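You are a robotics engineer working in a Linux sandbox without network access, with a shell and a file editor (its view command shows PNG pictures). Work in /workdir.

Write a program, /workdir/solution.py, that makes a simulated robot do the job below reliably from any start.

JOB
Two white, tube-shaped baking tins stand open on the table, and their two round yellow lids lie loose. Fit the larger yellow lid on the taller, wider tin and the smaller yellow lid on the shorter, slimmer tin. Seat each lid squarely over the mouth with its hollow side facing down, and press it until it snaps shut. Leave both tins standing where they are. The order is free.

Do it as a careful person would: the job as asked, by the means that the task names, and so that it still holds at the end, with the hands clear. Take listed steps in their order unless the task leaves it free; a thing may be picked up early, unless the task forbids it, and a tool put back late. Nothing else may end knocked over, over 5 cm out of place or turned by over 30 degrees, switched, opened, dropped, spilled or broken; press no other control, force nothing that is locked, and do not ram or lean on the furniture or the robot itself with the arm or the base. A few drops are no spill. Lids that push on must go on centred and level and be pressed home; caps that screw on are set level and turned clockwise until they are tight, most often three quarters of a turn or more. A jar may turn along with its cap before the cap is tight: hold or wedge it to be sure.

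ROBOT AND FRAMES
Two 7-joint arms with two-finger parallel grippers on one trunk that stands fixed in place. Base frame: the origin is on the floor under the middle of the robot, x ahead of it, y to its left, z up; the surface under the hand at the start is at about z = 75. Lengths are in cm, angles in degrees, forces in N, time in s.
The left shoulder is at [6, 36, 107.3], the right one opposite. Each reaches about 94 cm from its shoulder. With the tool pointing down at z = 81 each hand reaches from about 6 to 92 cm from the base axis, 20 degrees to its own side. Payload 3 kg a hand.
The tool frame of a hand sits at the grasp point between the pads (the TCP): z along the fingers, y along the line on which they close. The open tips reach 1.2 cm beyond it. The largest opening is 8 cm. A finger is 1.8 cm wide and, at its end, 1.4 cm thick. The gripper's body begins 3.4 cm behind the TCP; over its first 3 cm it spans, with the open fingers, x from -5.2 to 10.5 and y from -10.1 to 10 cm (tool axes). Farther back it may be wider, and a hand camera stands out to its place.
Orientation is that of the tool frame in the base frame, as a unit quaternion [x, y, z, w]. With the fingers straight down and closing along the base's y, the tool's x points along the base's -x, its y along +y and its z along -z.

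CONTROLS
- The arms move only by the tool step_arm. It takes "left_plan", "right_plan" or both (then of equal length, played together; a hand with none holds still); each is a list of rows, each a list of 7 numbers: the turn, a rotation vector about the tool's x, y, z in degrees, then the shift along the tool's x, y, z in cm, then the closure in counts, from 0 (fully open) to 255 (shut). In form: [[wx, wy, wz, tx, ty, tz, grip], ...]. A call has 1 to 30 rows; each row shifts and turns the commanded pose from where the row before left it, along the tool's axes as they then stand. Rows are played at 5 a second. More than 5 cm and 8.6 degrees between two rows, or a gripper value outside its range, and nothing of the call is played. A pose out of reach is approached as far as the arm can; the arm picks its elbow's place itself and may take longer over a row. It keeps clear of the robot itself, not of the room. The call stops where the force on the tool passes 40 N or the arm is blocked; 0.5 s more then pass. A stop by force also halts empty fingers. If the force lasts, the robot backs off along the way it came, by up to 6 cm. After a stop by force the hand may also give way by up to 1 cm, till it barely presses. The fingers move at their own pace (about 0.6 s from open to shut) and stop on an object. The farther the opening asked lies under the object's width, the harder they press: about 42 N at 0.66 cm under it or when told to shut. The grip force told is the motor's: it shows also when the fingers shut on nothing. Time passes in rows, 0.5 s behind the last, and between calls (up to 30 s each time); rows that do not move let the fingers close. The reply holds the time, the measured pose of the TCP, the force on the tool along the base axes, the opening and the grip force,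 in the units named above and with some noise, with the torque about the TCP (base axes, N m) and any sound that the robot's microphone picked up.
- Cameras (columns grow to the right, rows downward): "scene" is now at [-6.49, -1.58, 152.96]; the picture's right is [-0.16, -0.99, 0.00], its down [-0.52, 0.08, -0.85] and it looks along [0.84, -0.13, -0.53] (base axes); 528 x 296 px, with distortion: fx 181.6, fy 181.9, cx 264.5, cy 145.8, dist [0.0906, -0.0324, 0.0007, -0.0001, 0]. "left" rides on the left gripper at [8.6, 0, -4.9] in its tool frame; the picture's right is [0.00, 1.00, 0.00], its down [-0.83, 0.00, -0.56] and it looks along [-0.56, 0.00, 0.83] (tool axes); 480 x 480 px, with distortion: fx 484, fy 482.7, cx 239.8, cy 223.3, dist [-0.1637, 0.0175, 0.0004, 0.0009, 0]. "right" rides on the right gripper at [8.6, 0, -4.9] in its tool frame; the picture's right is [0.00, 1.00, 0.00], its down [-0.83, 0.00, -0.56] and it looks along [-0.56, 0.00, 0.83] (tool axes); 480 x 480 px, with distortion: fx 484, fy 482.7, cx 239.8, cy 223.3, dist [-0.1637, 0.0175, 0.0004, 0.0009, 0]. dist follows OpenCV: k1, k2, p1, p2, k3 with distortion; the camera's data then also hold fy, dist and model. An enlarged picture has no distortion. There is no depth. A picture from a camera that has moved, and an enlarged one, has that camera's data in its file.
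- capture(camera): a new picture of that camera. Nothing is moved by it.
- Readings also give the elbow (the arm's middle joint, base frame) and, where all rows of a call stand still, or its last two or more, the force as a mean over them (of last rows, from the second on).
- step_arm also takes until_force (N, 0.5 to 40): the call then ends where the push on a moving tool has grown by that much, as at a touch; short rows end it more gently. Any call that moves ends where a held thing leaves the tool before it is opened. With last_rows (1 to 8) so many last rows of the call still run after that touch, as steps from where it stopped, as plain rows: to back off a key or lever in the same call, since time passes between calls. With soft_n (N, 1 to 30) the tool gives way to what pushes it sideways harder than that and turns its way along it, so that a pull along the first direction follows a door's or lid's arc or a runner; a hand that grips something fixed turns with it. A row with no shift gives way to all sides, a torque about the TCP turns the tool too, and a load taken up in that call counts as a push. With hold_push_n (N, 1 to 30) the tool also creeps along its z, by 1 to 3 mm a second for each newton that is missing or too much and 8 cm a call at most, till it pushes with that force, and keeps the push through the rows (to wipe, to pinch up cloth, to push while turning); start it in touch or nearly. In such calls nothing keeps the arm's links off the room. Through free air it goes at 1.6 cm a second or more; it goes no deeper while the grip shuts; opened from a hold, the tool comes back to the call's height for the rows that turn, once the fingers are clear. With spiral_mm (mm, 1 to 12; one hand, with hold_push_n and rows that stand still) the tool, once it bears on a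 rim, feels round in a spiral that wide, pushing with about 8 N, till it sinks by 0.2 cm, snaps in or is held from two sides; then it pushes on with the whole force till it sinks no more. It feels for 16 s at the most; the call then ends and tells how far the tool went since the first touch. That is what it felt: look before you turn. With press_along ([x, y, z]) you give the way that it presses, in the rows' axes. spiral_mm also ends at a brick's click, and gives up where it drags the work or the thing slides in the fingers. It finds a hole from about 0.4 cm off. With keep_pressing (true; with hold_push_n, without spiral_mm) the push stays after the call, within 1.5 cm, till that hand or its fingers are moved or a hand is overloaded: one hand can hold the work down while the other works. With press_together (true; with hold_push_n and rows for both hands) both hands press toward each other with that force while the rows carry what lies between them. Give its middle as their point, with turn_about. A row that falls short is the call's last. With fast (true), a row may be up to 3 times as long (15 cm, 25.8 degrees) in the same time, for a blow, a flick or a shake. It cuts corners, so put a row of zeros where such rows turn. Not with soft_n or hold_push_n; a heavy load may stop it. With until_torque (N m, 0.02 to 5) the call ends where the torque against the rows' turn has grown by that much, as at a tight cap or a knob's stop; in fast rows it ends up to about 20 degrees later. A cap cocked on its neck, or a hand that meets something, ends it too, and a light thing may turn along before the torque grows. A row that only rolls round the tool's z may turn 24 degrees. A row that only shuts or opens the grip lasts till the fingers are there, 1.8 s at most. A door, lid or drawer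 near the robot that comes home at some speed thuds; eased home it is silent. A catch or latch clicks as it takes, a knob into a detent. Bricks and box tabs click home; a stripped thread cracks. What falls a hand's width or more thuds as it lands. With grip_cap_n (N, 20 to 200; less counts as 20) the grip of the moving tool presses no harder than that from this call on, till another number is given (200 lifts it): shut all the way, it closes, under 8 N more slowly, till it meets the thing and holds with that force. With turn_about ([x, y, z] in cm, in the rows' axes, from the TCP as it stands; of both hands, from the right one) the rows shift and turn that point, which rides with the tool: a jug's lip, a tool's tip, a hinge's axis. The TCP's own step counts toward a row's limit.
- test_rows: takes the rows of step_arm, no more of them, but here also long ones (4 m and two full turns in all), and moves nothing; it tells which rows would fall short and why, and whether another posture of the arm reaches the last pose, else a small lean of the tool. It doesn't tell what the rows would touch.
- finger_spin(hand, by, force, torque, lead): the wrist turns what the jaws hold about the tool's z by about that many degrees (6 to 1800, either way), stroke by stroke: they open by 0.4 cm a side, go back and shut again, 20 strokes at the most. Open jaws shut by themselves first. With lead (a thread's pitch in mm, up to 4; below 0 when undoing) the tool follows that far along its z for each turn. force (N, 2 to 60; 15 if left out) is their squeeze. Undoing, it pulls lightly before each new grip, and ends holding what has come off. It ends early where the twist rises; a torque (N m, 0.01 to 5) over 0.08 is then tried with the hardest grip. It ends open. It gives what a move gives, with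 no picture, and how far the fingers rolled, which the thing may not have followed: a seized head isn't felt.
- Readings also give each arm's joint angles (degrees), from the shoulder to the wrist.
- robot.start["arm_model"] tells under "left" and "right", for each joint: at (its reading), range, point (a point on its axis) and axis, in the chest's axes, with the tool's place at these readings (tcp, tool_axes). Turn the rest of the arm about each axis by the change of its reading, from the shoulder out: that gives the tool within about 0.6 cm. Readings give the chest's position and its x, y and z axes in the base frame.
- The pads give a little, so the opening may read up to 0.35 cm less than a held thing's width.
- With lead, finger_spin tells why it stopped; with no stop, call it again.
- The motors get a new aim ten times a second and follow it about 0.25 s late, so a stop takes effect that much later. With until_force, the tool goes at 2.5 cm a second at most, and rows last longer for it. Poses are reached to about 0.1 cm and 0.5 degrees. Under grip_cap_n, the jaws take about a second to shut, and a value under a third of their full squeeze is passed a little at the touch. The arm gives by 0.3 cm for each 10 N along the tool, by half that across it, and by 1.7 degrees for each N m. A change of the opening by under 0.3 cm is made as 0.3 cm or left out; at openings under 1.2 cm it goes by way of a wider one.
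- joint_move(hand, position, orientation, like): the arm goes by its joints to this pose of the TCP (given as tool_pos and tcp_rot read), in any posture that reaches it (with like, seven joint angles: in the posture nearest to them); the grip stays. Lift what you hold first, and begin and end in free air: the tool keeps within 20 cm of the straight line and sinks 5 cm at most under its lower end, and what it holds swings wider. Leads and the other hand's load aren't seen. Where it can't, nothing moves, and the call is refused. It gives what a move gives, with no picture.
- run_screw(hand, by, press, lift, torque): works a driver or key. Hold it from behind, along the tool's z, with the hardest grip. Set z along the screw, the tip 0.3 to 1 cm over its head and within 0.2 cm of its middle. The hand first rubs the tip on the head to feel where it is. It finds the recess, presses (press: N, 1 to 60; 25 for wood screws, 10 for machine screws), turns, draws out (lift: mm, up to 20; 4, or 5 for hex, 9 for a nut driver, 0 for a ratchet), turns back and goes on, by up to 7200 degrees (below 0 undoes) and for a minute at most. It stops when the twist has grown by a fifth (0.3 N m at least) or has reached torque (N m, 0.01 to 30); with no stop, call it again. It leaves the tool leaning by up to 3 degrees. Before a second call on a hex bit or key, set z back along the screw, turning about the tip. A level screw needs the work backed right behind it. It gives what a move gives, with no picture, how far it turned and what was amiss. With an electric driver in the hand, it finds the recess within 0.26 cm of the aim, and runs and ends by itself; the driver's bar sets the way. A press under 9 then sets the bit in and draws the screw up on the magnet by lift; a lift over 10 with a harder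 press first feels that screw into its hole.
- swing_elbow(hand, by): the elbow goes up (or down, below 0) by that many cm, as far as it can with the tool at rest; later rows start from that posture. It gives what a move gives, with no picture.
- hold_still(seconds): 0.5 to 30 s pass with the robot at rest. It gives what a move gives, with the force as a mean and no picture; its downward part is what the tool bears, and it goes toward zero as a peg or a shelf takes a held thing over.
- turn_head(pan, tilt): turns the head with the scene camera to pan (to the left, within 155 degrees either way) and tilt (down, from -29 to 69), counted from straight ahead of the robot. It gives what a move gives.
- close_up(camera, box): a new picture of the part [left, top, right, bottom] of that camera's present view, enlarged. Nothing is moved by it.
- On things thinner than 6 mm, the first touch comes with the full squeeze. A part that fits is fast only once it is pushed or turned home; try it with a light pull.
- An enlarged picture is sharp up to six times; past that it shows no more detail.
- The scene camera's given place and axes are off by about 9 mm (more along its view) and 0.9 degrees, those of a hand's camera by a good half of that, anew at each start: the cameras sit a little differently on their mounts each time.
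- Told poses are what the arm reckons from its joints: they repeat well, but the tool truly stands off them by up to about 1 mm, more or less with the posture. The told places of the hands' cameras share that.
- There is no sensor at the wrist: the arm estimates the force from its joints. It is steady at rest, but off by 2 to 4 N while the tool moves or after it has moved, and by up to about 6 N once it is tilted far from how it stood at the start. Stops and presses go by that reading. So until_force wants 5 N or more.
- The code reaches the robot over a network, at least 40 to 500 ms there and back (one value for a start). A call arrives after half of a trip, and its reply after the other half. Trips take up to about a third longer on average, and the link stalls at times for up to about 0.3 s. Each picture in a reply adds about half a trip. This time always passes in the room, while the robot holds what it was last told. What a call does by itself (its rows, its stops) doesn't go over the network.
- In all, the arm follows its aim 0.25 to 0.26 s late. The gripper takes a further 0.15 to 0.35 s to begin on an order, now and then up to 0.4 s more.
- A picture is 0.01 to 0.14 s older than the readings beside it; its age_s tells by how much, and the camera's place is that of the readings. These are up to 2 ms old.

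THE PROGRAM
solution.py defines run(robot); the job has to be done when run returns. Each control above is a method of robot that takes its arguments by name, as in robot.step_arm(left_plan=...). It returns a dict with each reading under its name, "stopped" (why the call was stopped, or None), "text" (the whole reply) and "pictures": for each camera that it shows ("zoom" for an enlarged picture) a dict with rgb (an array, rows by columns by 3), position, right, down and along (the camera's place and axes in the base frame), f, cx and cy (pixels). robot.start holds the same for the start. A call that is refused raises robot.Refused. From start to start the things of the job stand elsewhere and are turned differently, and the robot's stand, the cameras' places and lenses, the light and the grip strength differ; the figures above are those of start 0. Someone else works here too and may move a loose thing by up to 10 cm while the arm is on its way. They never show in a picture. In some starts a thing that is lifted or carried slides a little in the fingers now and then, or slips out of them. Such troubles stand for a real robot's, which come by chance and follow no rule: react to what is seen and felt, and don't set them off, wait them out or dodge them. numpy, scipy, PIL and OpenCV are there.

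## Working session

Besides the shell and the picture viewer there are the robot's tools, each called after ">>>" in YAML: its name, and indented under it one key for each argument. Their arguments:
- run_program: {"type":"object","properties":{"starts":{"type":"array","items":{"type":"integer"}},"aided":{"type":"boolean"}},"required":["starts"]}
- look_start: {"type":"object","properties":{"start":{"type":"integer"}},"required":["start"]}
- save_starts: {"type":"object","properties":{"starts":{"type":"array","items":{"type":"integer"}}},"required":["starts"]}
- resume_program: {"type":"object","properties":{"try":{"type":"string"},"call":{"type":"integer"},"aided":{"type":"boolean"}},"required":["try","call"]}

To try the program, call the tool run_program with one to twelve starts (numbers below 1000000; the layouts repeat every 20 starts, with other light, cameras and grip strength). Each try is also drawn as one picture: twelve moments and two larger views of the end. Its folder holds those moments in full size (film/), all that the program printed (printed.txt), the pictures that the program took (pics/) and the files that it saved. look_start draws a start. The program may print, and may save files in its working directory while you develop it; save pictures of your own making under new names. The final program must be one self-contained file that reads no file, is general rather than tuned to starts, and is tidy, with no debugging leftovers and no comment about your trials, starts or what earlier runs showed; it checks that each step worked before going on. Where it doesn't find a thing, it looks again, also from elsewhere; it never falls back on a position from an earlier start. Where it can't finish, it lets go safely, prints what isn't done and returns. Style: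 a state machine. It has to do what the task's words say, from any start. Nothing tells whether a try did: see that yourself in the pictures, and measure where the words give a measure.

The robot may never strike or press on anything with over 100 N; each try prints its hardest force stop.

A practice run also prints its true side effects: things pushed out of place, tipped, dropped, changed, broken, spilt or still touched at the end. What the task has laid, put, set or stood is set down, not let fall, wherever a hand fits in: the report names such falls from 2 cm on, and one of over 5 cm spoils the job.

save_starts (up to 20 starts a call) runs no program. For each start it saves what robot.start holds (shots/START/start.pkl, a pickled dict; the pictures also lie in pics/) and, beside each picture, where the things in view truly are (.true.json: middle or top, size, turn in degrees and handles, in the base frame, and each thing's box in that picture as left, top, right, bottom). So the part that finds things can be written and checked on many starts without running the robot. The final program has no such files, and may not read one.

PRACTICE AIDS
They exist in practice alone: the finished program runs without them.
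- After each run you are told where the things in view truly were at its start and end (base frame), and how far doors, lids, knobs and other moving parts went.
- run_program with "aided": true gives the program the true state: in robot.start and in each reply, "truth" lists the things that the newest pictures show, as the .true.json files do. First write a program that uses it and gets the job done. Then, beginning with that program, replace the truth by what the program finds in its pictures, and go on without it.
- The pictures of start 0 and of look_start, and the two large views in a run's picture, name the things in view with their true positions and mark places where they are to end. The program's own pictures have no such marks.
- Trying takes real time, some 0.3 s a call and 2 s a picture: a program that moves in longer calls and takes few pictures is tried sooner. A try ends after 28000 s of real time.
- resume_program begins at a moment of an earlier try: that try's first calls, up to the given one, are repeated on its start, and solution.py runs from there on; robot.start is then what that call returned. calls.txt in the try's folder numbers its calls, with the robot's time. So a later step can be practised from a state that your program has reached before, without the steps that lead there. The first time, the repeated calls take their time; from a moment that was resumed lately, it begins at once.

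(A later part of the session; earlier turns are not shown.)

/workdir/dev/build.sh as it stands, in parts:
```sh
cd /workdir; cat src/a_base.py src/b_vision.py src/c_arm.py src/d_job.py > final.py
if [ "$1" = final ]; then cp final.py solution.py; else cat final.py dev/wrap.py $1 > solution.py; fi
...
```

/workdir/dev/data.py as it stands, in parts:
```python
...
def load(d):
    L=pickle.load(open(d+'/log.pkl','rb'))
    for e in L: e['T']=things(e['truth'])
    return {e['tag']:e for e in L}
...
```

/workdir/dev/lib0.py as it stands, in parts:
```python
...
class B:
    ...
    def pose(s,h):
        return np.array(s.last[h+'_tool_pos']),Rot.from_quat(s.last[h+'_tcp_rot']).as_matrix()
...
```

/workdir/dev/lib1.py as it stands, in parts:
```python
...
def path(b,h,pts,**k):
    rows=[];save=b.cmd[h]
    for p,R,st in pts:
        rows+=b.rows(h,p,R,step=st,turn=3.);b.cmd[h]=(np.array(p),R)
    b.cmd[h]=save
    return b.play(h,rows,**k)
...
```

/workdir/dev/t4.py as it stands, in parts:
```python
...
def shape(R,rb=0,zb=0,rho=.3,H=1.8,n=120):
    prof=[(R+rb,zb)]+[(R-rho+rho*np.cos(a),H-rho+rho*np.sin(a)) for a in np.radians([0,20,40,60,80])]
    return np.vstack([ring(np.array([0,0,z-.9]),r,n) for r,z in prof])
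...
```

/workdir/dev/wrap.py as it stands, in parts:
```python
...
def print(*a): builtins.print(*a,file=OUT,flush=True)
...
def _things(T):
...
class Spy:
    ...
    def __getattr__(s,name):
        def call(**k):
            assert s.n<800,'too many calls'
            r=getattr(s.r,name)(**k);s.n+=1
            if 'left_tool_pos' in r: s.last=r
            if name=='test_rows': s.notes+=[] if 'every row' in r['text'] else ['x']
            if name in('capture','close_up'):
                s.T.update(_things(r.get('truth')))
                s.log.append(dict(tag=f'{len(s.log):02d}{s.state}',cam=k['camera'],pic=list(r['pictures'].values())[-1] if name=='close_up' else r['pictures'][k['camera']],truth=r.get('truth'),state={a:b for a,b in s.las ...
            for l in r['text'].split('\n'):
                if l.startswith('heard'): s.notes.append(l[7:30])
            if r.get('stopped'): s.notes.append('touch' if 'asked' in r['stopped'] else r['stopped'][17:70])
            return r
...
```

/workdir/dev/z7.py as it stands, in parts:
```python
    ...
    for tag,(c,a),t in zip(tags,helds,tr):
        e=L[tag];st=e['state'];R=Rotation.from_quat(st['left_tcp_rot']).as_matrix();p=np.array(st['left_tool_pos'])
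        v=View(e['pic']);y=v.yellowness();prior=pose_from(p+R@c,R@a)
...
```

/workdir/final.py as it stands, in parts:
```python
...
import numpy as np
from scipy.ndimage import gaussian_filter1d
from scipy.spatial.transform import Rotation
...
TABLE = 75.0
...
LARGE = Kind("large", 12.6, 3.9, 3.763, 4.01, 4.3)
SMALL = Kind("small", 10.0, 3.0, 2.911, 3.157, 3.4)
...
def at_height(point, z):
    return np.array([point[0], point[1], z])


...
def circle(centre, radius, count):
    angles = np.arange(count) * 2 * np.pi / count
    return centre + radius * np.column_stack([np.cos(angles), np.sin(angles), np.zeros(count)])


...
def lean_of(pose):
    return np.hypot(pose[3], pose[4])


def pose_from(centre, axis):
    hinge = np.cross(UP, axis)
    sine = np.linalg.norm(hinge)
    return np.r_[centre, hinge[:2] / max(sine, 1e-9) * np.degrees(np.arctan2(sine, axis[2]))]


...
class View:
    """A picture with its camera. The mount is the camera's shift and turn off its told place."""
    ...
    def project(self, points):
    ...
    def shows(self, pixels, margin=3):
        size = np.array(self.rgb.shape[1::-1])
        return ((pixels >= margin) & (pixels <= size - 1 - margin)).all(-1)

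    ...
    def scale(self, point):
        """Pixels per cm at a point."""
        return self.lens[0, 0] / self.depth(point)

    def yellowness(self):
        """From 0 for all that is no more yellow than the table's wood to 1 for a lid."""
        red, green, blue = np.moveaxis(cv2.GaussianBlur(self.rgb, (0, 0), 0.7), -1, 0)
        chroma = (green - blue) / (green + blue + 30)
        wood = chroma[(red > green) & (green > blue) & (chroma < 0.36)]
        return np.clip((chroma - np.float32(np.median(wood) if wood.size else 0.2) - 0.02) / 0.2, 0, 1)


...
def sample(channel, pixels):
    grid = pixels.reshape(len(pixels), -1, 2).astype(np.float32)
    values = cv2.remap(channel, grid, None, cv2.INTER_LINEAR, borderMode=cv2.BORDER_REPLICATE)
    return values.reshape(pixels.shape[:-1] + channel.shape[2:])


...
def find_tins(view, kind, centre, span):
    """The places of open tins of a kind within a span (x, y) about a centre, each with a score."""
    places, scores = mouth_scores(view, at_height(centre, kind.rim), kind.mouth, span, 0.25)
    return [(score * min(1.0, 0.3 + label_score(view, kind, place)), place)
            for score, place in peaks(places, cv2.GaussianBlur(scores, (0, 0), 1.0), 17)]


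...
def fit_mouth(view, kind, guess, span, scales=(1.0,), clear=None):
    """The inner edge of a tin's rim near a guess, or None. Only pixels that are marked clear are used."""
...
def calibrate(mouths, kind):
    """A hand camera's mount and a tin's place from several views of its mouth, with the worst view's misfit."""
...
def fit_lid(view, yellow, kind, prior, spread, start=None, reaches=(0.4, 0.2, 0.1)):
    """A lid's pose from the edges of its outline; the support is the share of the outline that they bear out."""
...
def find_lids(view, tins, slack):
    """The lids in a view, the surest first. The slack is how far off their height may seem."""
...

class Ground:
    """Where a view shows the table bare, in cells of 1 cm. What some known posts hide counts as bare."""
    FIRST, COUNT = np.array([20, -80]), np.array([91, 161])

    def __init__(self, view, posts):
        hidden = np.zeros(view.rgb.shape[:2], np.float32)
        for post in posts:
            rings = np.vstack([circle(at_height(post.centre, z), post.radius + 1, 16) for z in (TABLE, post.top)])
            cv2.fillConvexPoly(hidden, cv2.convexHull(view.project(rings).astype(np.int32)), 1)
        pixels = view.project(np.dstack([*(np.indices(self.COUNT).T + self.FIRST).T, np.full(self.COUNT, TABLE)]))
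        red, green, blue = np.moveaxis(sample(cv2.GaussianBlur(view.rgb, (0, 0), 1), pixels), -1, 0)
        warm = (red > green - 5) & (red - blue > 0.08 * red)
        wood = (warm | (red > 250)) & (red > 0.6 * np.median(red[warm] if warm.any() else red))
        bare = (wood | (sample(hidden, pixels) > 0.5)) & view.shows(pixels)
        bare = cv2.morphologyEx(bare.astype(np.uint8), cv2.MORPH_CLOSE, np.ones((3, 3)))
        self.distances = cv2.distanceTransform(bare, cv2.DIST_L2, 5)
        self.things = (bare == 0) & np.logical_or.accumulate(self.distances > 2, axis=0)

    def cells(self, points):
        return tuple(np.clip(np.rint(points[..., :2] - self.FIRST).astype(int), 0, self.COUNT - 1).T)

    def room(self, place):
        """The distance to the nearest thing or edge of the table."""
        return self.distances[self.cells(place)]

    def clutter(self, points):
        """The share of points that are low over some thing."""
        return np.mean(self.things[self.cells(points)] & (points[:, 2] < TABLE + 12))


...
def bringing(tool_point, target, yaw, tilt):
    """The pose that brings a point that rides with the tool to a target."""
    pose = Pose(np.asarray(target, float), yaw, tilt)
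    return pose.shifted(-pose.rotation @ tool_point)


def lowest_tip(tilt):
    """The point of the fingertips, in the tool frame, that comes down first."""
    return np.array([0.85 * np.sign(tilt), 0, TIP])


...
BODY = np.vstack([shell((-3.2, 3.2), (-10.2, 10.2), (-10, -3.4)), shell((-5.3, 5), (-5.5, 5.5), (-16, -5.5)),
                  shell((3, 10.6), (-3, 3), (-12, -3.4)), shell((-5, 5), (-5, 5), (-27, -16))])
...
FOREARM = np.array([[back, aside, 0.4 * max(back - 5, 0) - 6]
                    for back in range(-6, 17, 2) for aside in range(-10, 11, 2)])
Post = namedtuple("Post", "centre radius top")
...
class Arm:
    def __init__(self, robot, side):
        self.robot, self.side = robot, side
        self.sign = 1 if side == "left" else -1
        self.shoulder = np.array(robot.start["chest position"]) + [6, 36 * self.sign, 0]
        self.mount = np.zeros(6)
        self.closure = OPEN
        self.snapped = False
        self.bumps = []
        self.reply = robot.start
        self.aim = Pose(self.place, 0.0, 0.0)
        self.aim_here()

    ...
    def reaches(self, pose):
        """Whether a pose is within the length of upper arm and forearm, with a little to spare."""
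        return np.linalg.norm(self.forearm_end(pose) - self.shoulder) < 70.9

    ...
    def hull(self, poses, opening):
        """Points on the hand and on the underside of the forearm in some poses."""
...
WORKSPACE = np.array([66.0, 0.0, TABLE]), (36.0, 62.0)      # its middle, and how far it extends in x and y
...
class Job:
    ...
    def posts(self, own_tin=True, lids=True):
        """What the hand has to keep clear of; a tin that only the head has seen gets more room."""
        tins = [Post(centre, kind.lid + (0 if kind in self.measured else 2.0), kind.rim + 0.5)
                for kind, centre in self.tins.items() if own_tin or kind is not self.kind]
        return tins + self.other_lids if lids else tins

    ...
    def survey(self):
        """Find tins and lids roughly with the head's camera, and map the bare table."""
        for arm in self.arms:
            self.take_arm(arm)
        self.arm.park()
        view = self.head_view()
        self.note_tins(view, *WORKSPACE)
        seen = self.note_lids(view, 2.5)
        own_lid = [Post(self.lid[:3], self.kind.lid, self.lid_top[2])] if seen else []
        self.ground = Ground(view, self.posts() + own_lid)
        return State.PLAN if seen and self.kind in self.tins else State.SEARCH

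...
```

```bash
cd /workdir && grep -n "class View" -A75 src/a_base.py src/b_vision.py | cut -d- -f3- | head -110; grep -n "def trace_edges" -A28 src/b_vision.py src/a_base.py | cut -d- -f3-; grep -h "PINCH>\|STAND_UP>" runs/07[1-6]*/out.txt | cut -c1-150
```

```text
src/b_vision.py:3:class View:
    """A picture with its camera. The mount is the camera's shift and turn off its told place."""

    def __init__(self, picture, mount=(0.0,) * 6):
        self.rgb = picture["rgb"].astype(np.float32)
        self.told = np.array(picture["position"]), np.array([picture[k] for k in ("right", "down", "along")])
        self.lens = np.array([[picture["f"], 0, picture["cx"]],
                              [0, picture.get("fy", picture["f"]), picture["cy"]], [0, 0, 1.0]])
        self.distortion = np.array(picture.get("dist", np.zeros(5)), float)
        self.position, self.axes = self.placed(np.array(mount))

    def placed(self, mount):
        position, axes = self.told
        return position + mount[:3] @ axes, Rotation.from_rotvec(mount[3:6], degrees=True).as_matrix().T @ axes

    def ideal(self, points):
        """Places in the picture of a lens of unit length without distortion."""
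        local = (points - self.position) @ self.axes.T
        return local[..., :2] / np.maximum(local[..., 2:], 1e-3)

    def project(self, points):
        x, y = np.moveaxis(self.ideal(points), -1, 0)
        k1, k2, p1, p2, k3 = self.distortion
        r2 = np.minimum(x * x + y * y, 2.0)
        gain = 1 + r2 * (k1 + r2 * (k2 + r2 * k3))
        bent = np.stack([x * gain + 2 * p1 * x * y + p2 * (r2 + 2 * x * x),
                         y * gain + p1 * (r2 + 2 * y * y) + 2 * p2 * x * y], -1)
        return bent * np.diag(self.lens)[:2] + self.lens[:2, 2]

    def rays(self, pixels):
        """The lines of sight through pixels, in the camera's axes."""
        ideal = cv2.undistortPointsIter(np.array(pixels, float).reshape(-1, 1, 2), self.lens, self.distortion,
                                        None, None, (cv2.TERM_CRITERIA_COUNT, 20, 0))[:, 0]
        return np.column_stack([ideal, np.ones(len(ideal))])

    def shows(self, pixels, margin=3):
        size = np.array(self.rgb.shape[1::-1])
        return ((pixels >= margin) & (pixels <= size - 1 - margin)).all(-1)

    def depth(self, point):
        return max((point - self.position) @ self.axes[2], 1.0)

    def scale(self, point):
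        """Pixels per cm at a point."""
        return self.lens[0, 0] / self.depth(point)

    def yellowness(self):
        """From 0 for all that is no more yellow than the table's wood to 1 for a lid."""
        red, green, blue = np.moveaxis(cv2.GaussianBlur(self.rgb, (0, 0), 0.7), -1, 0)
        chroma = (green - blue) / (green + blue + 30)
        wood = chroma[(red > green) & (green > blue) & (chroma < 0.36)]
        return np.clip((chroma - np.float32(np.median(wood) if wood.size else 0.2) - 0.02) / 0.2, 0, 1)


def on_plane(position, axes, rays, z):
    directions = rays @ axes
    return position + directions * ((z - position[2]) / np.minimum(directions[:, 2], -1e-3))[:, None]


def sample(channel, pixels):
    grid = pixels.reshape(len(pixels), -1, 2).astype(np.float32)
    values = cv2.remap(channel, grid, None, cv2.INTER_LINEAR, borderMode=cv2.BORDER_REPLICATE)
    return values.reshape(pixels.shape[:-1] + channel.shape[2:])


def trace_edges(channel, contour, reach, outermost=False):
    """Where a channel falls most steeply, going outward across a closed contour of pixels.

    Gives the pixels of those edges, the contour's normals and the steepness.
    """
    tangents = np.roll(contour, -1, 0) - np.roll(contour, 1, 0)
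    tangents /= np.linalg.norm(tangents, axis=1)[:, None] + 1e-9
    normals = tangents[:, ::-1] * [1, -1]
    normals *= np.sign(((contour - contour.mean(0)) * normals).sum())
    reach = max(reach, 2.5)
    steps = np.arange(-np.ceil(reach) - 2, np.ceil(reach) + 2.1, 0.5)
src/b_vision.py:68:def trace_edges(channel, contour, reach, outermost=False):
    """Where a channel falls most steeply, going outward across a closed contour of pixels.

    Gives the pixels of those edges, the contour's normals and the steepness.
    """
    tangents = np.roll(contour, -1, 0) - np.roll(contour, 1, 0)
    tangents /= np.linalg.norm(tangents, axis=1)[:, None] + 1e-9
    normals = tangents[:, ::-1] * [1, -1]
    normals *= np.sign(((contour - contour.mean(0)) * normals).sum())
    reach = max(reach, 2.5)
    steps = np.arange(-np.ceil(reach) - 2, np.ceil(reach) + 2.1, 0.5)
    lines = contour[:, None] + steps[:, None] * normals[:, None]
    profiles = np.mean([sample(channel, lines + k * tangents[:, None]) for k in range(-2, 3)], axis=0)
    if outermost:
        profiles = np.maximum.accumulate(profiles[:, ::-1], axis=1)[:, ::-1]
    fall = -gaussian_filter1d(profiles, 1.7, order=1, axis=1)
    best = (fall * np.exp(-0.2 * (steps / reach) ** 2) * (np.abs(steps) <= reach)).argmax(1).clip(1, len(steps) - 2)
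    before, peak, after = (fall[np.arange(len(best)), best + k] for k in (-1, 0, 1))
    offset = steps[best] + 0.5 * np.clip(0.5 * (before - after) / np.minimum(before - 2 * peak + after, -1e-9), -1, 1)
    return contour + offset[:, None] * normals, normals, peak


def mouth_scores(view, centre, radius, span, step, clear=None):
    """For level places about a centre: how much a dark disc of this radius stands out there (1 at best)."""
    border = int((radius + 1) / step)
    xs, ys = (np.arange(-int(s / step) - border, int(s / step) + border + 1) * step for s in span)
    places = centre + np.stack(np.broadcast_arrays(xs[:, None], ys[None, :], 0.0), -1)
    pixels = view.project(places)
    light = cv2.GaussianBlur(sample(np.log(view.rgb.mean(2) + 15), pixels), (0, 0), 0.8)
23/11 Tl PINCH>STAND_UP held [ 0.36 -4.19  1.31] [21.5 -0.4] w0.37 g34.6 y-30 t22
29/21 Tl STAND_UP>MEASURE_LID lid [74.5 19.2 79.3] 90
57/24 Tl PINCH>STAND_UP held [ 0.17 -4.17  1.18] [21.5  0.2] w0.34 g33.6 y-57 t22
63/34 Tl STAND_UP>MEASURE_LID lid [75.77 18.55 79.3 ] 90
91/37 Tl PINCH>STAND_UP held [ 0.19 -4.16  1.24] [21.3  0.1] w0.37 g34.2 y-48 t22
97/47 Tl STAND_UP>DONE lid [74.98 19.75 79.3 ] 90
23/11 Tl PINCH>None (left hand): the arm was blocked; the commanded pose 
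43/15 Tl PINCH>None (left hand): the arm was blocked (forearm on somethin
63/19 Tl PINCH>STAND_UP held [ 0.69 -4.28  1.65] [22.1  0.2] w0.25 g34.4 y-30 t22
69/23 Tl STAND_UP>MEASURE_LID lid [74.49 19.19 79.3 ] 90
91/26 Tl PINCH>STAND_UP held [ 0.13 -4.14  1.11] [21.3  0.1] w0.4 g33.8 y-58 t22
97/30 Tl STAND_UP>MEASURE_LID lid [74.34 19.34 79.3 ] 90
120/33 Tl PINCH>STAND_UP held [ 0.16 -4.09  1.09] [21.5 -0.1] w0.4 g33.5 y-58 t22
126/37 Tl STAND_UP>MEASURE_LID lid [73.79 22.59 79.3 ] 90
149/40 Tl PINCH>STAND_UP held [ 0.12 -4.15  1.09] [21.5  0. ] w0.34 g33.6 y-46 t22
155/44 Tl STAND_UP>DONE lid [74.9 20.7 79.3] 90
23/11 Tl PINCH>STAND_UP held [ 0.18 -4.14  1.14] [21.2  0. ] w0.4 g34.2 y-70 t22
29/11 Tl STAND_UP>None lid [77.51 10.23 76.06] 1 e[ 0.01 -0.07  0.16] 180 x
53/16 Tl PINCH>STAND_UP held [ 0.14 -4.14  1.19] [21.3  0.2] w0.31 g34.1 y-70 t22
59/17 Tl STAND_UP>MEASURE_LID lid [71.54 25.14 79.3 ] 90 e[ 0.04  0.14 -3.  ] 94 x x x touch
91/22 Tl PINCH>STAND_UP held [ 0.24 -4.16  1.16] [21.4  0.1] w0.4 g33.9 y-34 t22
97/23 Tl STAND_UP>MEASURE_LID lid [74.34 19.96 79.3 ] 90 e[ 0.04  0.06 -3.  ] 92 touch
117/26 Tl PINCH>STAND_UP held [ 0.18 -4.2   1.03] [21.4 -0.1] w0.4 g33.5 y-67 t22
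123/27 Tl STAND_UP>MEASURE_LID lid [74.02 20.98 79.3 ] 90 e[ 0.02  0.18 -3.  ] 95 touch
156/34 Tl PINCH>STAND_UP held [ 0.14 -4.07  1.19] [21.4 -0.1] w0.34 g34.1 y-107 t22
162/35 Tl STAND_UP>MEASURE_LID lid [74.12 19.27 79.3 ] 90 e[ 0.02  0.07 -3.2 ] 89 touch
183/38 Tl PINCH>STAND_UP held [ 0.13 -4.13  1.19] [21.3  0.2] w0.37 g33.8 y-67 t22
189/38 Tl STAND_UP>None lid [75.19 14.63 76.1 ] 1 e[-0.01  0.03  0.2 ] 180
216/44 Tl PINCH>STAND_UP held [ 0.16 -4.23  1.1 ] [21.6 -0. ] w0.31 g34.0 y-67 t22
222/44 Tl STAND_UP>None lid [75.44 14.45 76.12] 1 e[ 0.24 -0.15  0.22] 180
251/50 Tl PINCH>STAND_UP held [ 0.1  -4.15  1.01] [21.7 -0.1] w0.34 g33.5 y-67 t22
257/50 Tl STAND_UP>None lid [75.57 14.44 76.05] 1 e[-0.03  0.14  0.15] 180
23/11 Tl PINCH>STAND_UP held [ 0.09 -4.21  1.18] [21.3 -0. ] w0.4 g33.7 y-70 t22
29/12 Tl STAND_UP>MEASURE_LID lid [74.25 19.24 79.3 ] 90 e[ 0.05  0.04 -3.1 ] 93 touch
77/23 Tl PINCH>STAND_UP held [ 0.09 -4.15  1.09] [21.5 -0.1] w0.37 g34.2 y-71 t22
83/24 Tl STAND_UP>MEASURE_LID lid [75.44 18.83 79.3 ] 90 e[ 0.04  0.03 -2.9 ] 96 touch
115/30 Tl PINCH>STAND_UP held [ 0.06 -4.16  1.12] [21.4  0.4] w0.37 g34.4 y-68 t22
121/30 Tl STAND_UP>None lid [75.56 13.56 76.14] 1 e[0.06 0.06 0.24] 180 thud  (left hand): the held thing left the tool; the comma
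165/40 Tl PINCH>STAND_UP held [ 0.18 -4.12  0.99] [21.5  0.1] w0.4 g34.0 y-74 t22
171/41 Tl STAND_UP>MEASURE_LID lid [74.78 14.93 79.3 ] 90 e[ 0.08  0.03 -3.  ] 92 touch
201/46 Tl PINCH>STAND_UP held [0.12 4.15 1.16] [21.3 -0.1] w0.34 g33.6 y39 t22
208/47 Tl STAND_UP>MEASURE_LID lid [72.56  6.48 79.3 ] 90 e[ 0.06  0.08 -3.1 ] 94 touch
24/11 Tl PINCH>STAND_UP held [ 0.12 -4.11  1.15] [21.4  0.1] w0.31 g34.1 y-67 t22
30/12 Tl STAND_UP>MEASURE_LID lid [75.23 16.8  79.3 ] 90 e[ 0.03  0.1  -3.  ] 99 touch
141/48 tr PINCH>STAND_UP held [ 0.14 -3.3   1.12] [21.3 -0.2] w0.4 g32.3 y22 t22
147/49 tr STAND_UP>MEASURE_LID lid [72.47 -8.57 78.4 ] 90 touch
```

```bash
cd /workdir && cat > dev/s2.py <<'E'
import pickle,sys,re,glob
sys.path.insert(0,'.')
from final import *
np.set_printoptions(precision=2,suppress=True,linewidth=170)
exec(open('dev/wrap.py').read().split('def _things')[1].split('class Spy')[0].join(['def _things','']))
def samples(runs):
    S=[]
    for run_ in runs:
        L=pickle.load(open(f'runs/{run_}/log.pkl','rb'));out=open(f'runs/{run_}/out.txt').read().split('\n')
        tins=[e for e in L if 'MEASURE_TIN' in e['tag']][:7];tins=[tins[0]]+tins[2::2]
        c=np.array([*_things(tins[0]['truth'])['T']['centre'][:2],87.6]);ms=[];mount=np.zeros(6)
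        for e in tins:
            m=fit_mouth(View(e['pic'],mount),LARGE,c,2.0,(0.96,1,1.04));ms.append(m);mount,c,mis=calibrate(ms,LARGE)
        held=None
        for l in out:
            m=re.match(r'\d+/(\d+) .. PINCH>STAND_UP held \[(.*?)\] \[(.*?)\]',l)
            if m: held=np.array(m.group(2).split(),float),np.radians(np.array(m.group(3).split(),float));n=int(m.group(1))
            if 'STAND_UP>MEASURE' in l:
                e=L[n];assert 'STAND' in e['tag'];side=e['cam'];t=_things(e['truth'])['L']
                P=np.array(e['state'][side+'_tool_pos']);R=Rotation.from_quat(e['state'][side+'_tcp_rot']).as_matrix()
                S.append((run_,View(e['pic'],mount),P,R,held[0],np.r_[held[1],np.sqrt(1-held[1]@held[1])],t))
    return S
if __name__=='__main__':
  for run_,v,P,R,c,a,t in samples(['073_start511','074_start511','075_start511','078_start609']):
    prior=pose_from(P+R@c,R@a);y=v.yellowness();o=[]
    for sp in([.6,.6,.3,3,3],[.1,.1,.1,10,10],[.03,.03,.03,10,10],[.01,.01,.01,10,10]):
        f=fit_lid(v,y,LARGE,prior,sp,reaches=(0.8,0.4,0.2,0.1,0.1));o.append(f'{lean_of(f.pose)-t["tilt"]:5.1f} s{f.support:.2f}')
    print(run_,t['tilt'],f'{lean_of(prior)-t["tilt"]:5.1f}',R.T@(t['centre']-prior[:3]),' | '.join(o))
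E
python3 dev/s2.py
```

```text
073_start511 94  -4.3 [0.09 0.13 0.08]   0.4 s0.70 |   1.1 s0.71 |   0.9 s0.69 |   0.8 s0.68
073_start511 92  -2.8 [-0.05  0.1   0.  ]  -0.0 s0.74 |   0.1 s0.74 |  -0.1 s0.72 |  -1.4 s0.47
073_start511 95  -5.7 [-0.01  0.12  0.16]  -0.4 s0.74 |   0.0 s0.72 |  -0.4 s0.64 |  -0.4 s0.63
073_start511 89   0.4 [0.1  0.02 0.09]   1.0 s0.74 |   1.1 s0.78 |   0.9 s0.83 |   0.8 s0.69
074_start511 93  -1.3 [0.16 0.18 0.1 ]   0.9 s0.74 |   1.1 s0.72 |   0.9 s0.48 |   1.1 s0.44
074_start511 96  -4.6 [-0.01  0.09 -0.16]   0.3 s0.72 |   0.9 s0.74 |  -1.5 s0.49 |  -1.6 s0.49
074_start511 92  -0.5 [-0.04  0.14  0.08]   0.1 s0.70 |   0.0 s0.70 |  -0.1 s0.69 |  -0.1 s0.67
074_start511 94  -2.6 [ 0.06 -0.13  0.01]  -0.5 s0.71 |  -0.1 s0.73 |  -0.4 s0.61 |  -0.4 s0.57
075_start511 99  -7.7 [0.08 0.06 0.1 ]  -0.6 s0.74 |   0.1 s0.75 |  -0.4 s0.74 |  -0.4 s0.59
078_start609 94  -2.6 [-0.13  0.12 -0.04]  -3.0 s0.67 |  -2.0 s0.67 |  -1.9 s0.67 |  -1.9 s0.67
078_start609 104 -12.5 [0.06 0.17 0.1 ]  -7.4 s0.80 |   0.7 s0.77 |   1.6 s0.63 |   1.7 s0.60
078_start609 91   0.2 [ 0.07  0.16 -0.15]  -0.6 s0.63 |   0.0 s0.63 |   0.0 s0.57 |   0.1 s0.57
```

```bash
cd /workdir && cat > dev/s3.py <<'E'
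import pickle,sys,re,glob,json
sys.path.insert(0,'.')
from final import *
np.set_printoptions(precision=2,suppress=True,linewidth=170)
def load(f):
    j=json.load(open(f[:-4]+'.json'));j['rgb']=cv2.imread(f)[:,:,::-1];return View(j)
def fine(view,posts,k=2):
    hidden = np.zeros(view.rgb.shape[:2], np.float32)
    for post in posts:
        rings = np.vstack([circle(at_height(post.centre, z), post.radius + 1, 16) for z in (TABLE, post.top)])
        cv2.fillConvexPoly(hidden, cv2.convexHull(view.project(rings).astype(np.int32)), 1)
    red, green, blue = np.moveaxis(cv2.GaussianBlur(view.rgb, (0, 0), 1), -1, 0)
    warm = (red > green - 5) & (red - blue > 0.08 * red)
    wood = (warm | (red > 250)) & (red > 0.6 * np.median(red[warm] if warm.any() else red))
    return wood
if __name__=='__main__':
    v=load('runs/077_start603/pics/204_zoom.png');print(v.rgb.shape,v.scale(np.array([85,20,75.])))
    tins={LARGE:np.array([80.3,-5.7,87.6])}
    print([(l.kind.name,l.pose,l.support) for l in find_lids(v,tins,2.5)], find_tins(v,LARGE,*WORKSPACE)[:2])
    v=load('runs/077_start603/pics/206_right.png');print([(l.kind.name,l.pose,l.support) for l in find_lids(v,tins,1.2)])
    ims=[]
    for d in sorted(glob.glob('runs/077_start*'))+sorted(glob.glob('runs/070_start*'))[:6]:
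        v=load(sorted(glob.glob(d+'/pics/*_zoom.png'))[0]);w=fine(v,[])
        a=v.rgb[:,:,::-1].astype(np.uint8).copy();a[~w]=(255,0,255);h,W=w.shape
        ims.append(cv2.resize(a[:int(h*.75),int(W*.15):int(W*.7)],(400,308),interpolation=cv2.INTER_AREA))
    cv2.imwrite('m.png',np.vstack([np.hstack(ims[i:i+4]) for i in range(0,16,4)]))
E
python3 dev/s3.py
```

```text
(296, 528, 3) 3.48580012854319
[('small', array([ 64.04, -12.04,  75.98,   0.02,  -0.16]), np.float64(0.9111111111111111)), ('large', array([95.13,  1.75, 75.16, -0.04,  0.11]), np.float64(0.8444444444444444))] [(np.float64(0.8860713691833585), array([81.25, -5.5 , 87.6 ])), (np.float64(0.19858743659035155), array([79.25, 24.75, 87.6 ]))]
[]
```

View /workdir/m.png

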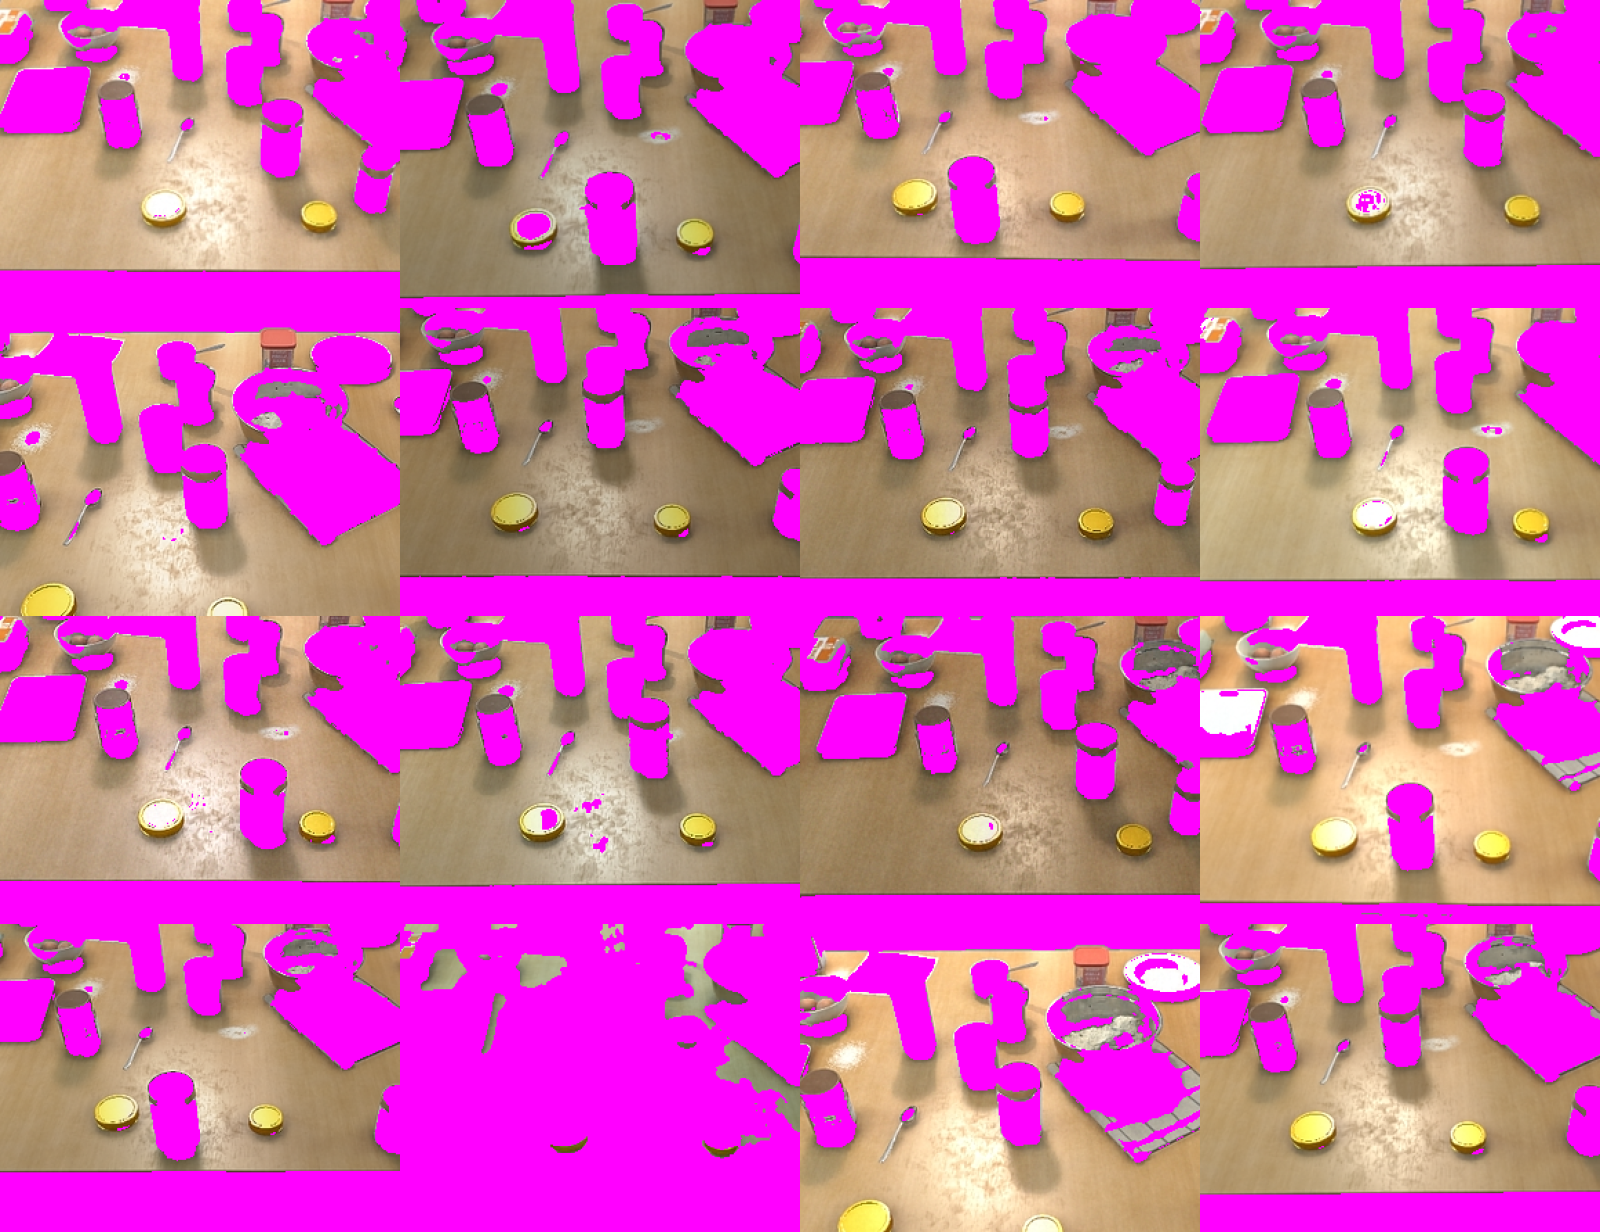

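```bash
cd /workdir && cat > dev/s4.py <<'E'
import pickle,sys,re,glob,json
sys.path.insert(0,'.');sys.path.insert(0,'dev')
from final import *
from s3 import load
from scipy.ndimage import binary_propagation, median_filter
def things(view):
    red, green, blue = np.moveaxis(cv2.GaussianBlur(view.rgb, (0, 0), 0.7), -1, 0)
    warmth = (red - blue) / (red + blue + 30)
    table = view.project(circle(WORKSPACE[0] + [8, 0, 0], 1, 12) * 0 + np.array([74,0,75.]) + np.array([[x,y,0] for x,y in product((-9,0,9),(-30,-10,10,30))]))
    warm = warmth > 0.5*np.percentile(warmth,90)
    usual, bright = np.median(warmth[warm]), np.median(red[warm])
    odd = (warmth < 0.2 * usual) & (red < 1.35*bright) & (red<250) | (red < 0.6 * bright)
    streak = warmth < median_filter(warmth, 9) - 0.2 * usual
    return odd, binary_propagation(odd, np.ones((3,3)), odd | streak), usual, bright
if __name__=='__main__':
    ims=[]
    ds=sorted(glob.glob('runs/077_start*'))+sorted(glob.glob('runs/070_start*'))+sorted(glob.glob('runs/076_start*'))+sorted(glob.glob('runs/069_start*'))
    for d in ds[:42]:
        v=load(sorted(glob.glob(d+'/pics/*_zoom.png'))[0]);o,w,u,b=things(v)
        a=v.rgb[:,:,::-1].astype(np.uint8).copy();a[w]=(255,0,0);a[o]=(255,0,255);h,W=w.shape
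        a=cv2.resize(a[:int(h*.72),int(W*.15):int(W*.7)],(290,213),interpolation=cv2.INTER_AREA);cv2.putText(a,f'{d[-3:]} {u:.2f} {b:.0f}',(2,205),0,.45,(255,255,255),1);ims.append(a)
    cv2.imwrite('m.png',np.vstack([np.hstack(ims[i:i+6]) for i in range(0,42,6)]))
E
python3 dev/s4.py
```

```text
(no output)
```

View /workdir/m.png

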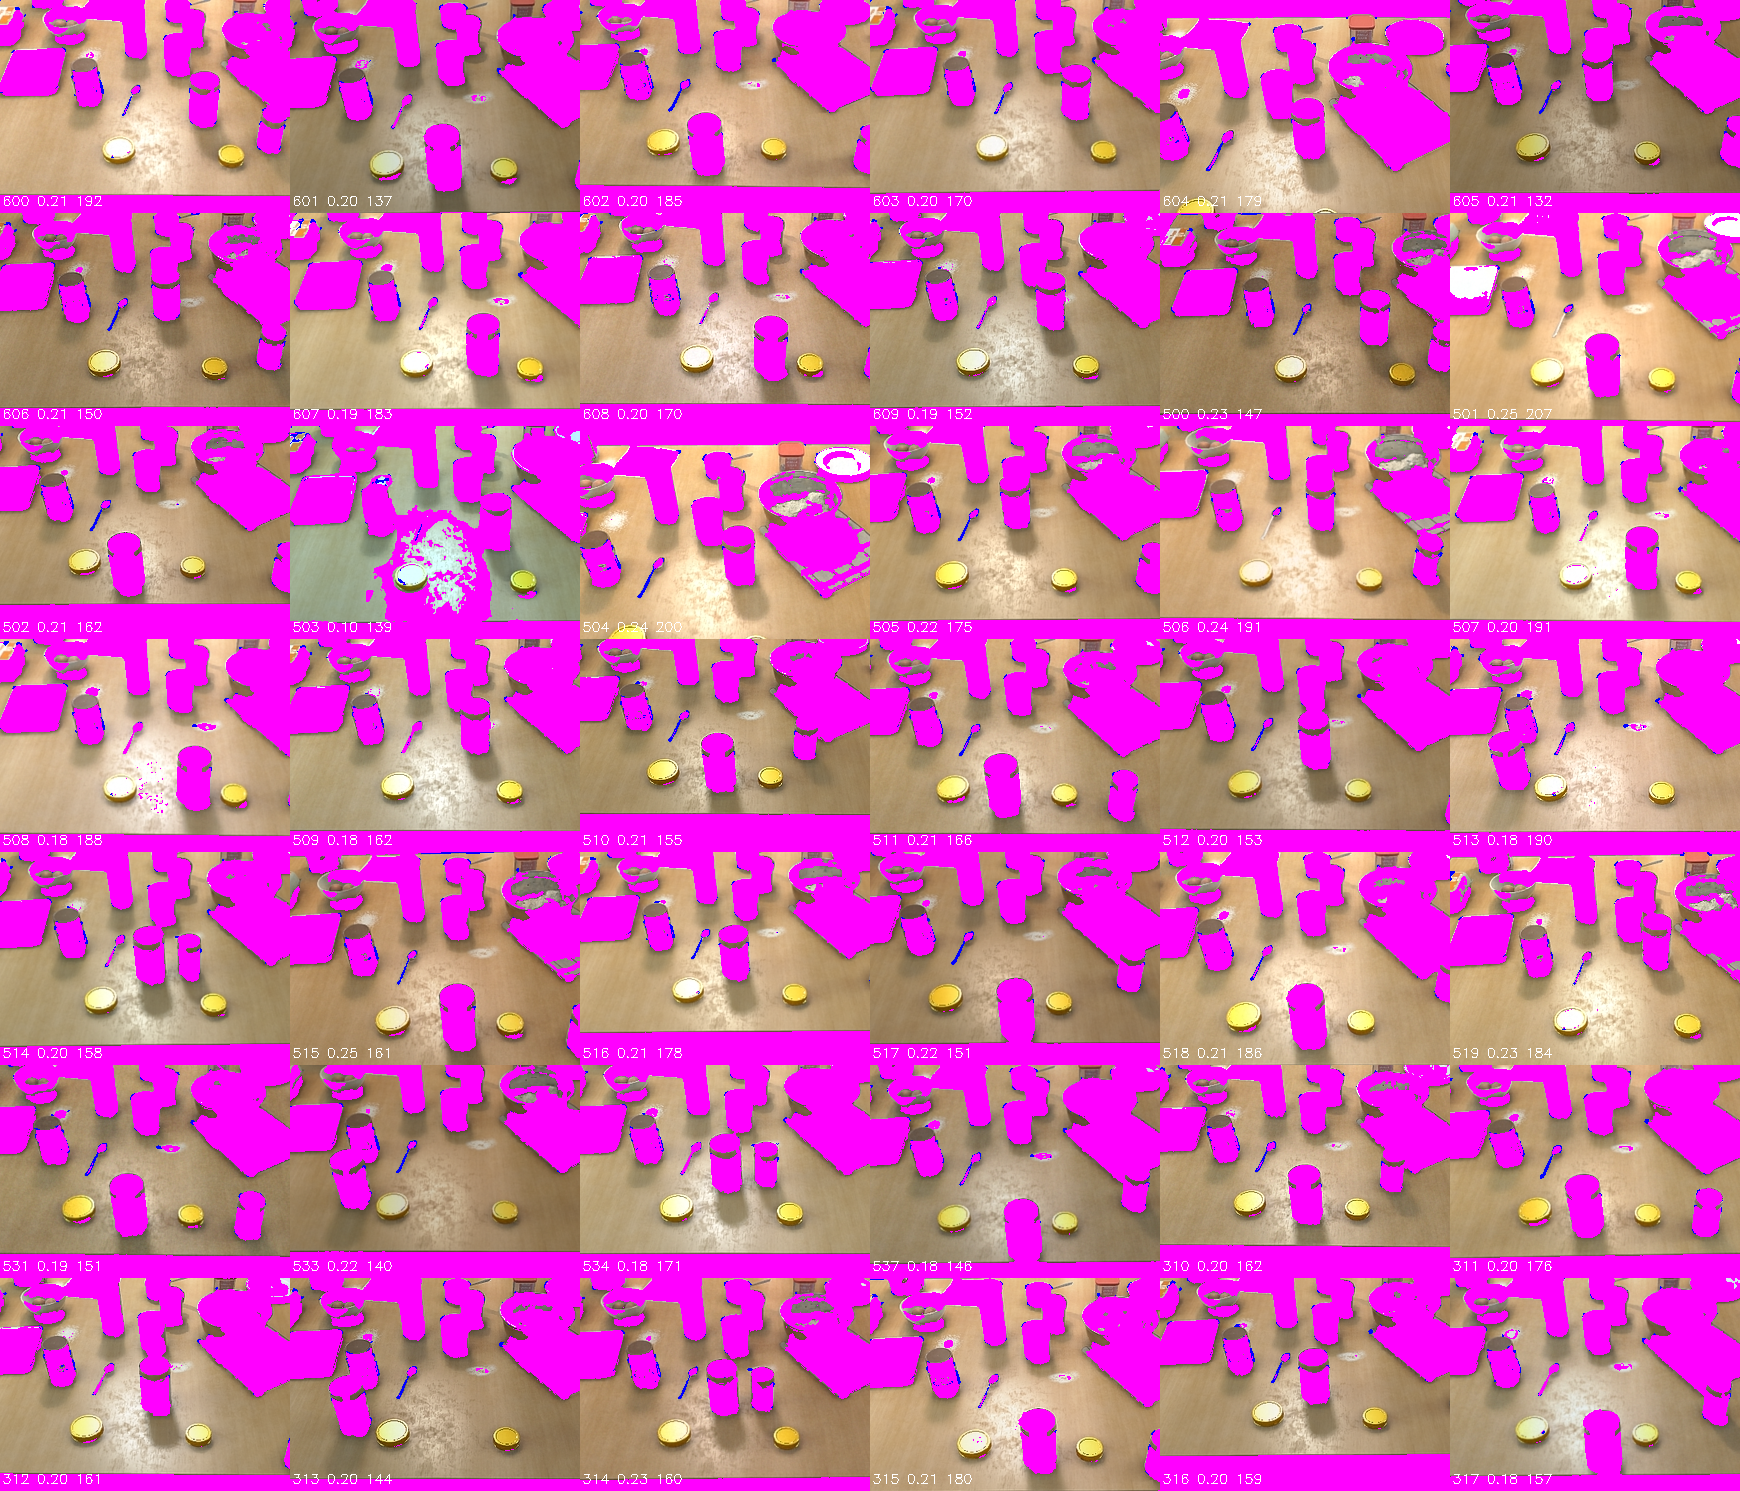

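```bash
cd /workdir && cp -r src src_077 && cp final.py dev/final_077.py && python3 - <<'E'
import re
def sub(f,a,b):
    s=open(f).read();assert s.count(a)==1,(f,a,s.count(a));open(f,'w').write(s.replace(a,b))
V='src/b_vision.py';J='src/d_job.py'
sub('src/a_base.py','from scipy.ndimage import gaussian_filter1d','from scipy.ndimage import binary_opening, binary_propagation, gaussian_filter1d, median_filter')
s=open(V).read();i=s.index('class Ground:');j=s.index('    def cells(self, points):')
s=s[:i]+'''def unlike_wood(view):
    """The pixels that are greyer or darker than the table, with the thin streaks that lead away from them."""
    red, _, blue = np.moveaxis(cv2.GaussianBlur(view.rgb, (0, 0), 0.7), -1, 0)
    warmth = (red - blue) / (red + blue + 30)
    wood = warmth > np.percentile(warmth, 90) - 0.1
    grey = (warmth < np.median(warmth[wood]) - 0.17) & (red < min(1.35 * np.median(red[wood]), 250))
    unlike = grey | (red < 0.6 * np.median(red[wood]))
    streaks = warmth < median_filter(warmth, 9) - 0.04
    return binary_propagation(binary_opening(unlike), np.ones((3, 3)), unlike | streaks)


class Ground:
    """Where a view shows the table bare, in cells of 1 cm. For what known posts hide, an earlier map counts."""
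    FIRST, COUNT = np.array([20, -80]), np.array([91, 161])

    def __init__(self, view, posts, earlier):
        hidden = np.zeros(view.rgb.shape[:2], np.float32)
        for post in posts:
            rings = np.vstack([circle(at_height(post.centre, z), post.radius + 1, 16) for z in (TABLE, post.top)])
            cv2.fillConvexPoly(hidden, cv2.convexHull(view.project(rings).astype(np.int32)), 1)
        pixels = view.project(np.dstack([*(np.indices(self.COUNT).T + self.FIRST).T, np.full(self.COUNT, TABLE)]))
        wood = sample(cv2.blur(unlike_wood(view).astype(np.float32), (3, 3)), pixels) < 0.35
        self.bare = np.where(sample(hidden, pixels) > 0.5, earlier is None or earlier.bare, wood) & view.shows(pixels)
        self.distances = cv2.distanceTransform(self.bare.astype(np.uint8), cv2.DIST_L2, 5)
        self.things = binary_opening(~self.bare, np.ones((4, 4))) & np.logical_or.accumulate(self.distances > 2, axis=0)

'''+s[j:]
open(V,'w').write(s)
sub(J,'self.ground = Ground(view, self.posts() + own_lid)','self.ground = Ground(view, self.posts() + own_lid, self.ground)')
E
bash dev/build.sh final; cat > dev/s5.py <<'E'
import pickle,sys,re,glob,json
sys.path.insert(0,'.');sys.path.insert(0,'dev')
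from final import *
from s3 import load
ims=[]
ds=sorted(glob.glob('runs/077_start*'))+sorted(glob.glob('runs/070_start*'))+sorted(glob.glob('runs/076_start*'))+sorted(glob.glob('runs/069_start*'))+sorted(glob.glob('runs/055_start*'))
for d in ds[:48]:
    v=load(sorted(glob.glob(d+'/pics/*_zoom.png'))[0]);posts=[]
    for k in (LARGE,SMALL):
        t=find_tins(v,k,*WORKSPACE)
        if t: posts.append(Post(t[0][1],k.lid+2,k.rim+.5))
    posts+=[Post(l.pose[:3],l.kind.lid,TABLE+1.8) for l in find_lids(v,{},2.5)]
    g=Ground(v,posts,None)
    a=np.zeros((91,161,3),np.uint8);a[g.bare]=(150,190,210);a[g.things]=(0,0,200);a=cv2.resize(a[::-1,::-1][:,10:-10],None,fx=2,fy=2,interpolation=0)
    cv2.putText(a,d[-3:],(2,175),0,.5,(255,255,255),1);ims.append(a)
cv2.imwrite('m.png',np.vstack([np.hstack(ims[i:i+6]) for i in range(0,48,6)]))
class R: start={'chest position':[0,0,107.3],'left_tool_pos':[50,20,100],'left_tcp_rot':[0,1,0,0]}
a=Arm(R,'left')
for t in (0,22,-30,-40,-50,-60,-70):
    yaw=0 if t>=0 else 180
    r=max(x for x in np.arange(60,100,.2) if a.reaches(bringing(lowest_tip(t),[6+x,36,75.7],yaw,t)))
    h=a.hull([bringing(lowest_tip(t),[6+r,36,75.7],yaw,t)],0);print(t,round(r,1),h[:len(BODY),2].min().round(1),h[-len(FOREARM):,2].min().round(1))
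E
python3 dev/s5.py
```

```text
1396 final.py
0 79.0 80.3 91.6
22 85.0 76.3 87.0
-30 86.6 78.5 84.7
-40 88.2 77.7 81.4
-50 88.6 76.6 77.7
-60 88.2 75.2 73.8
-70 86.6 73.8 69.7
```

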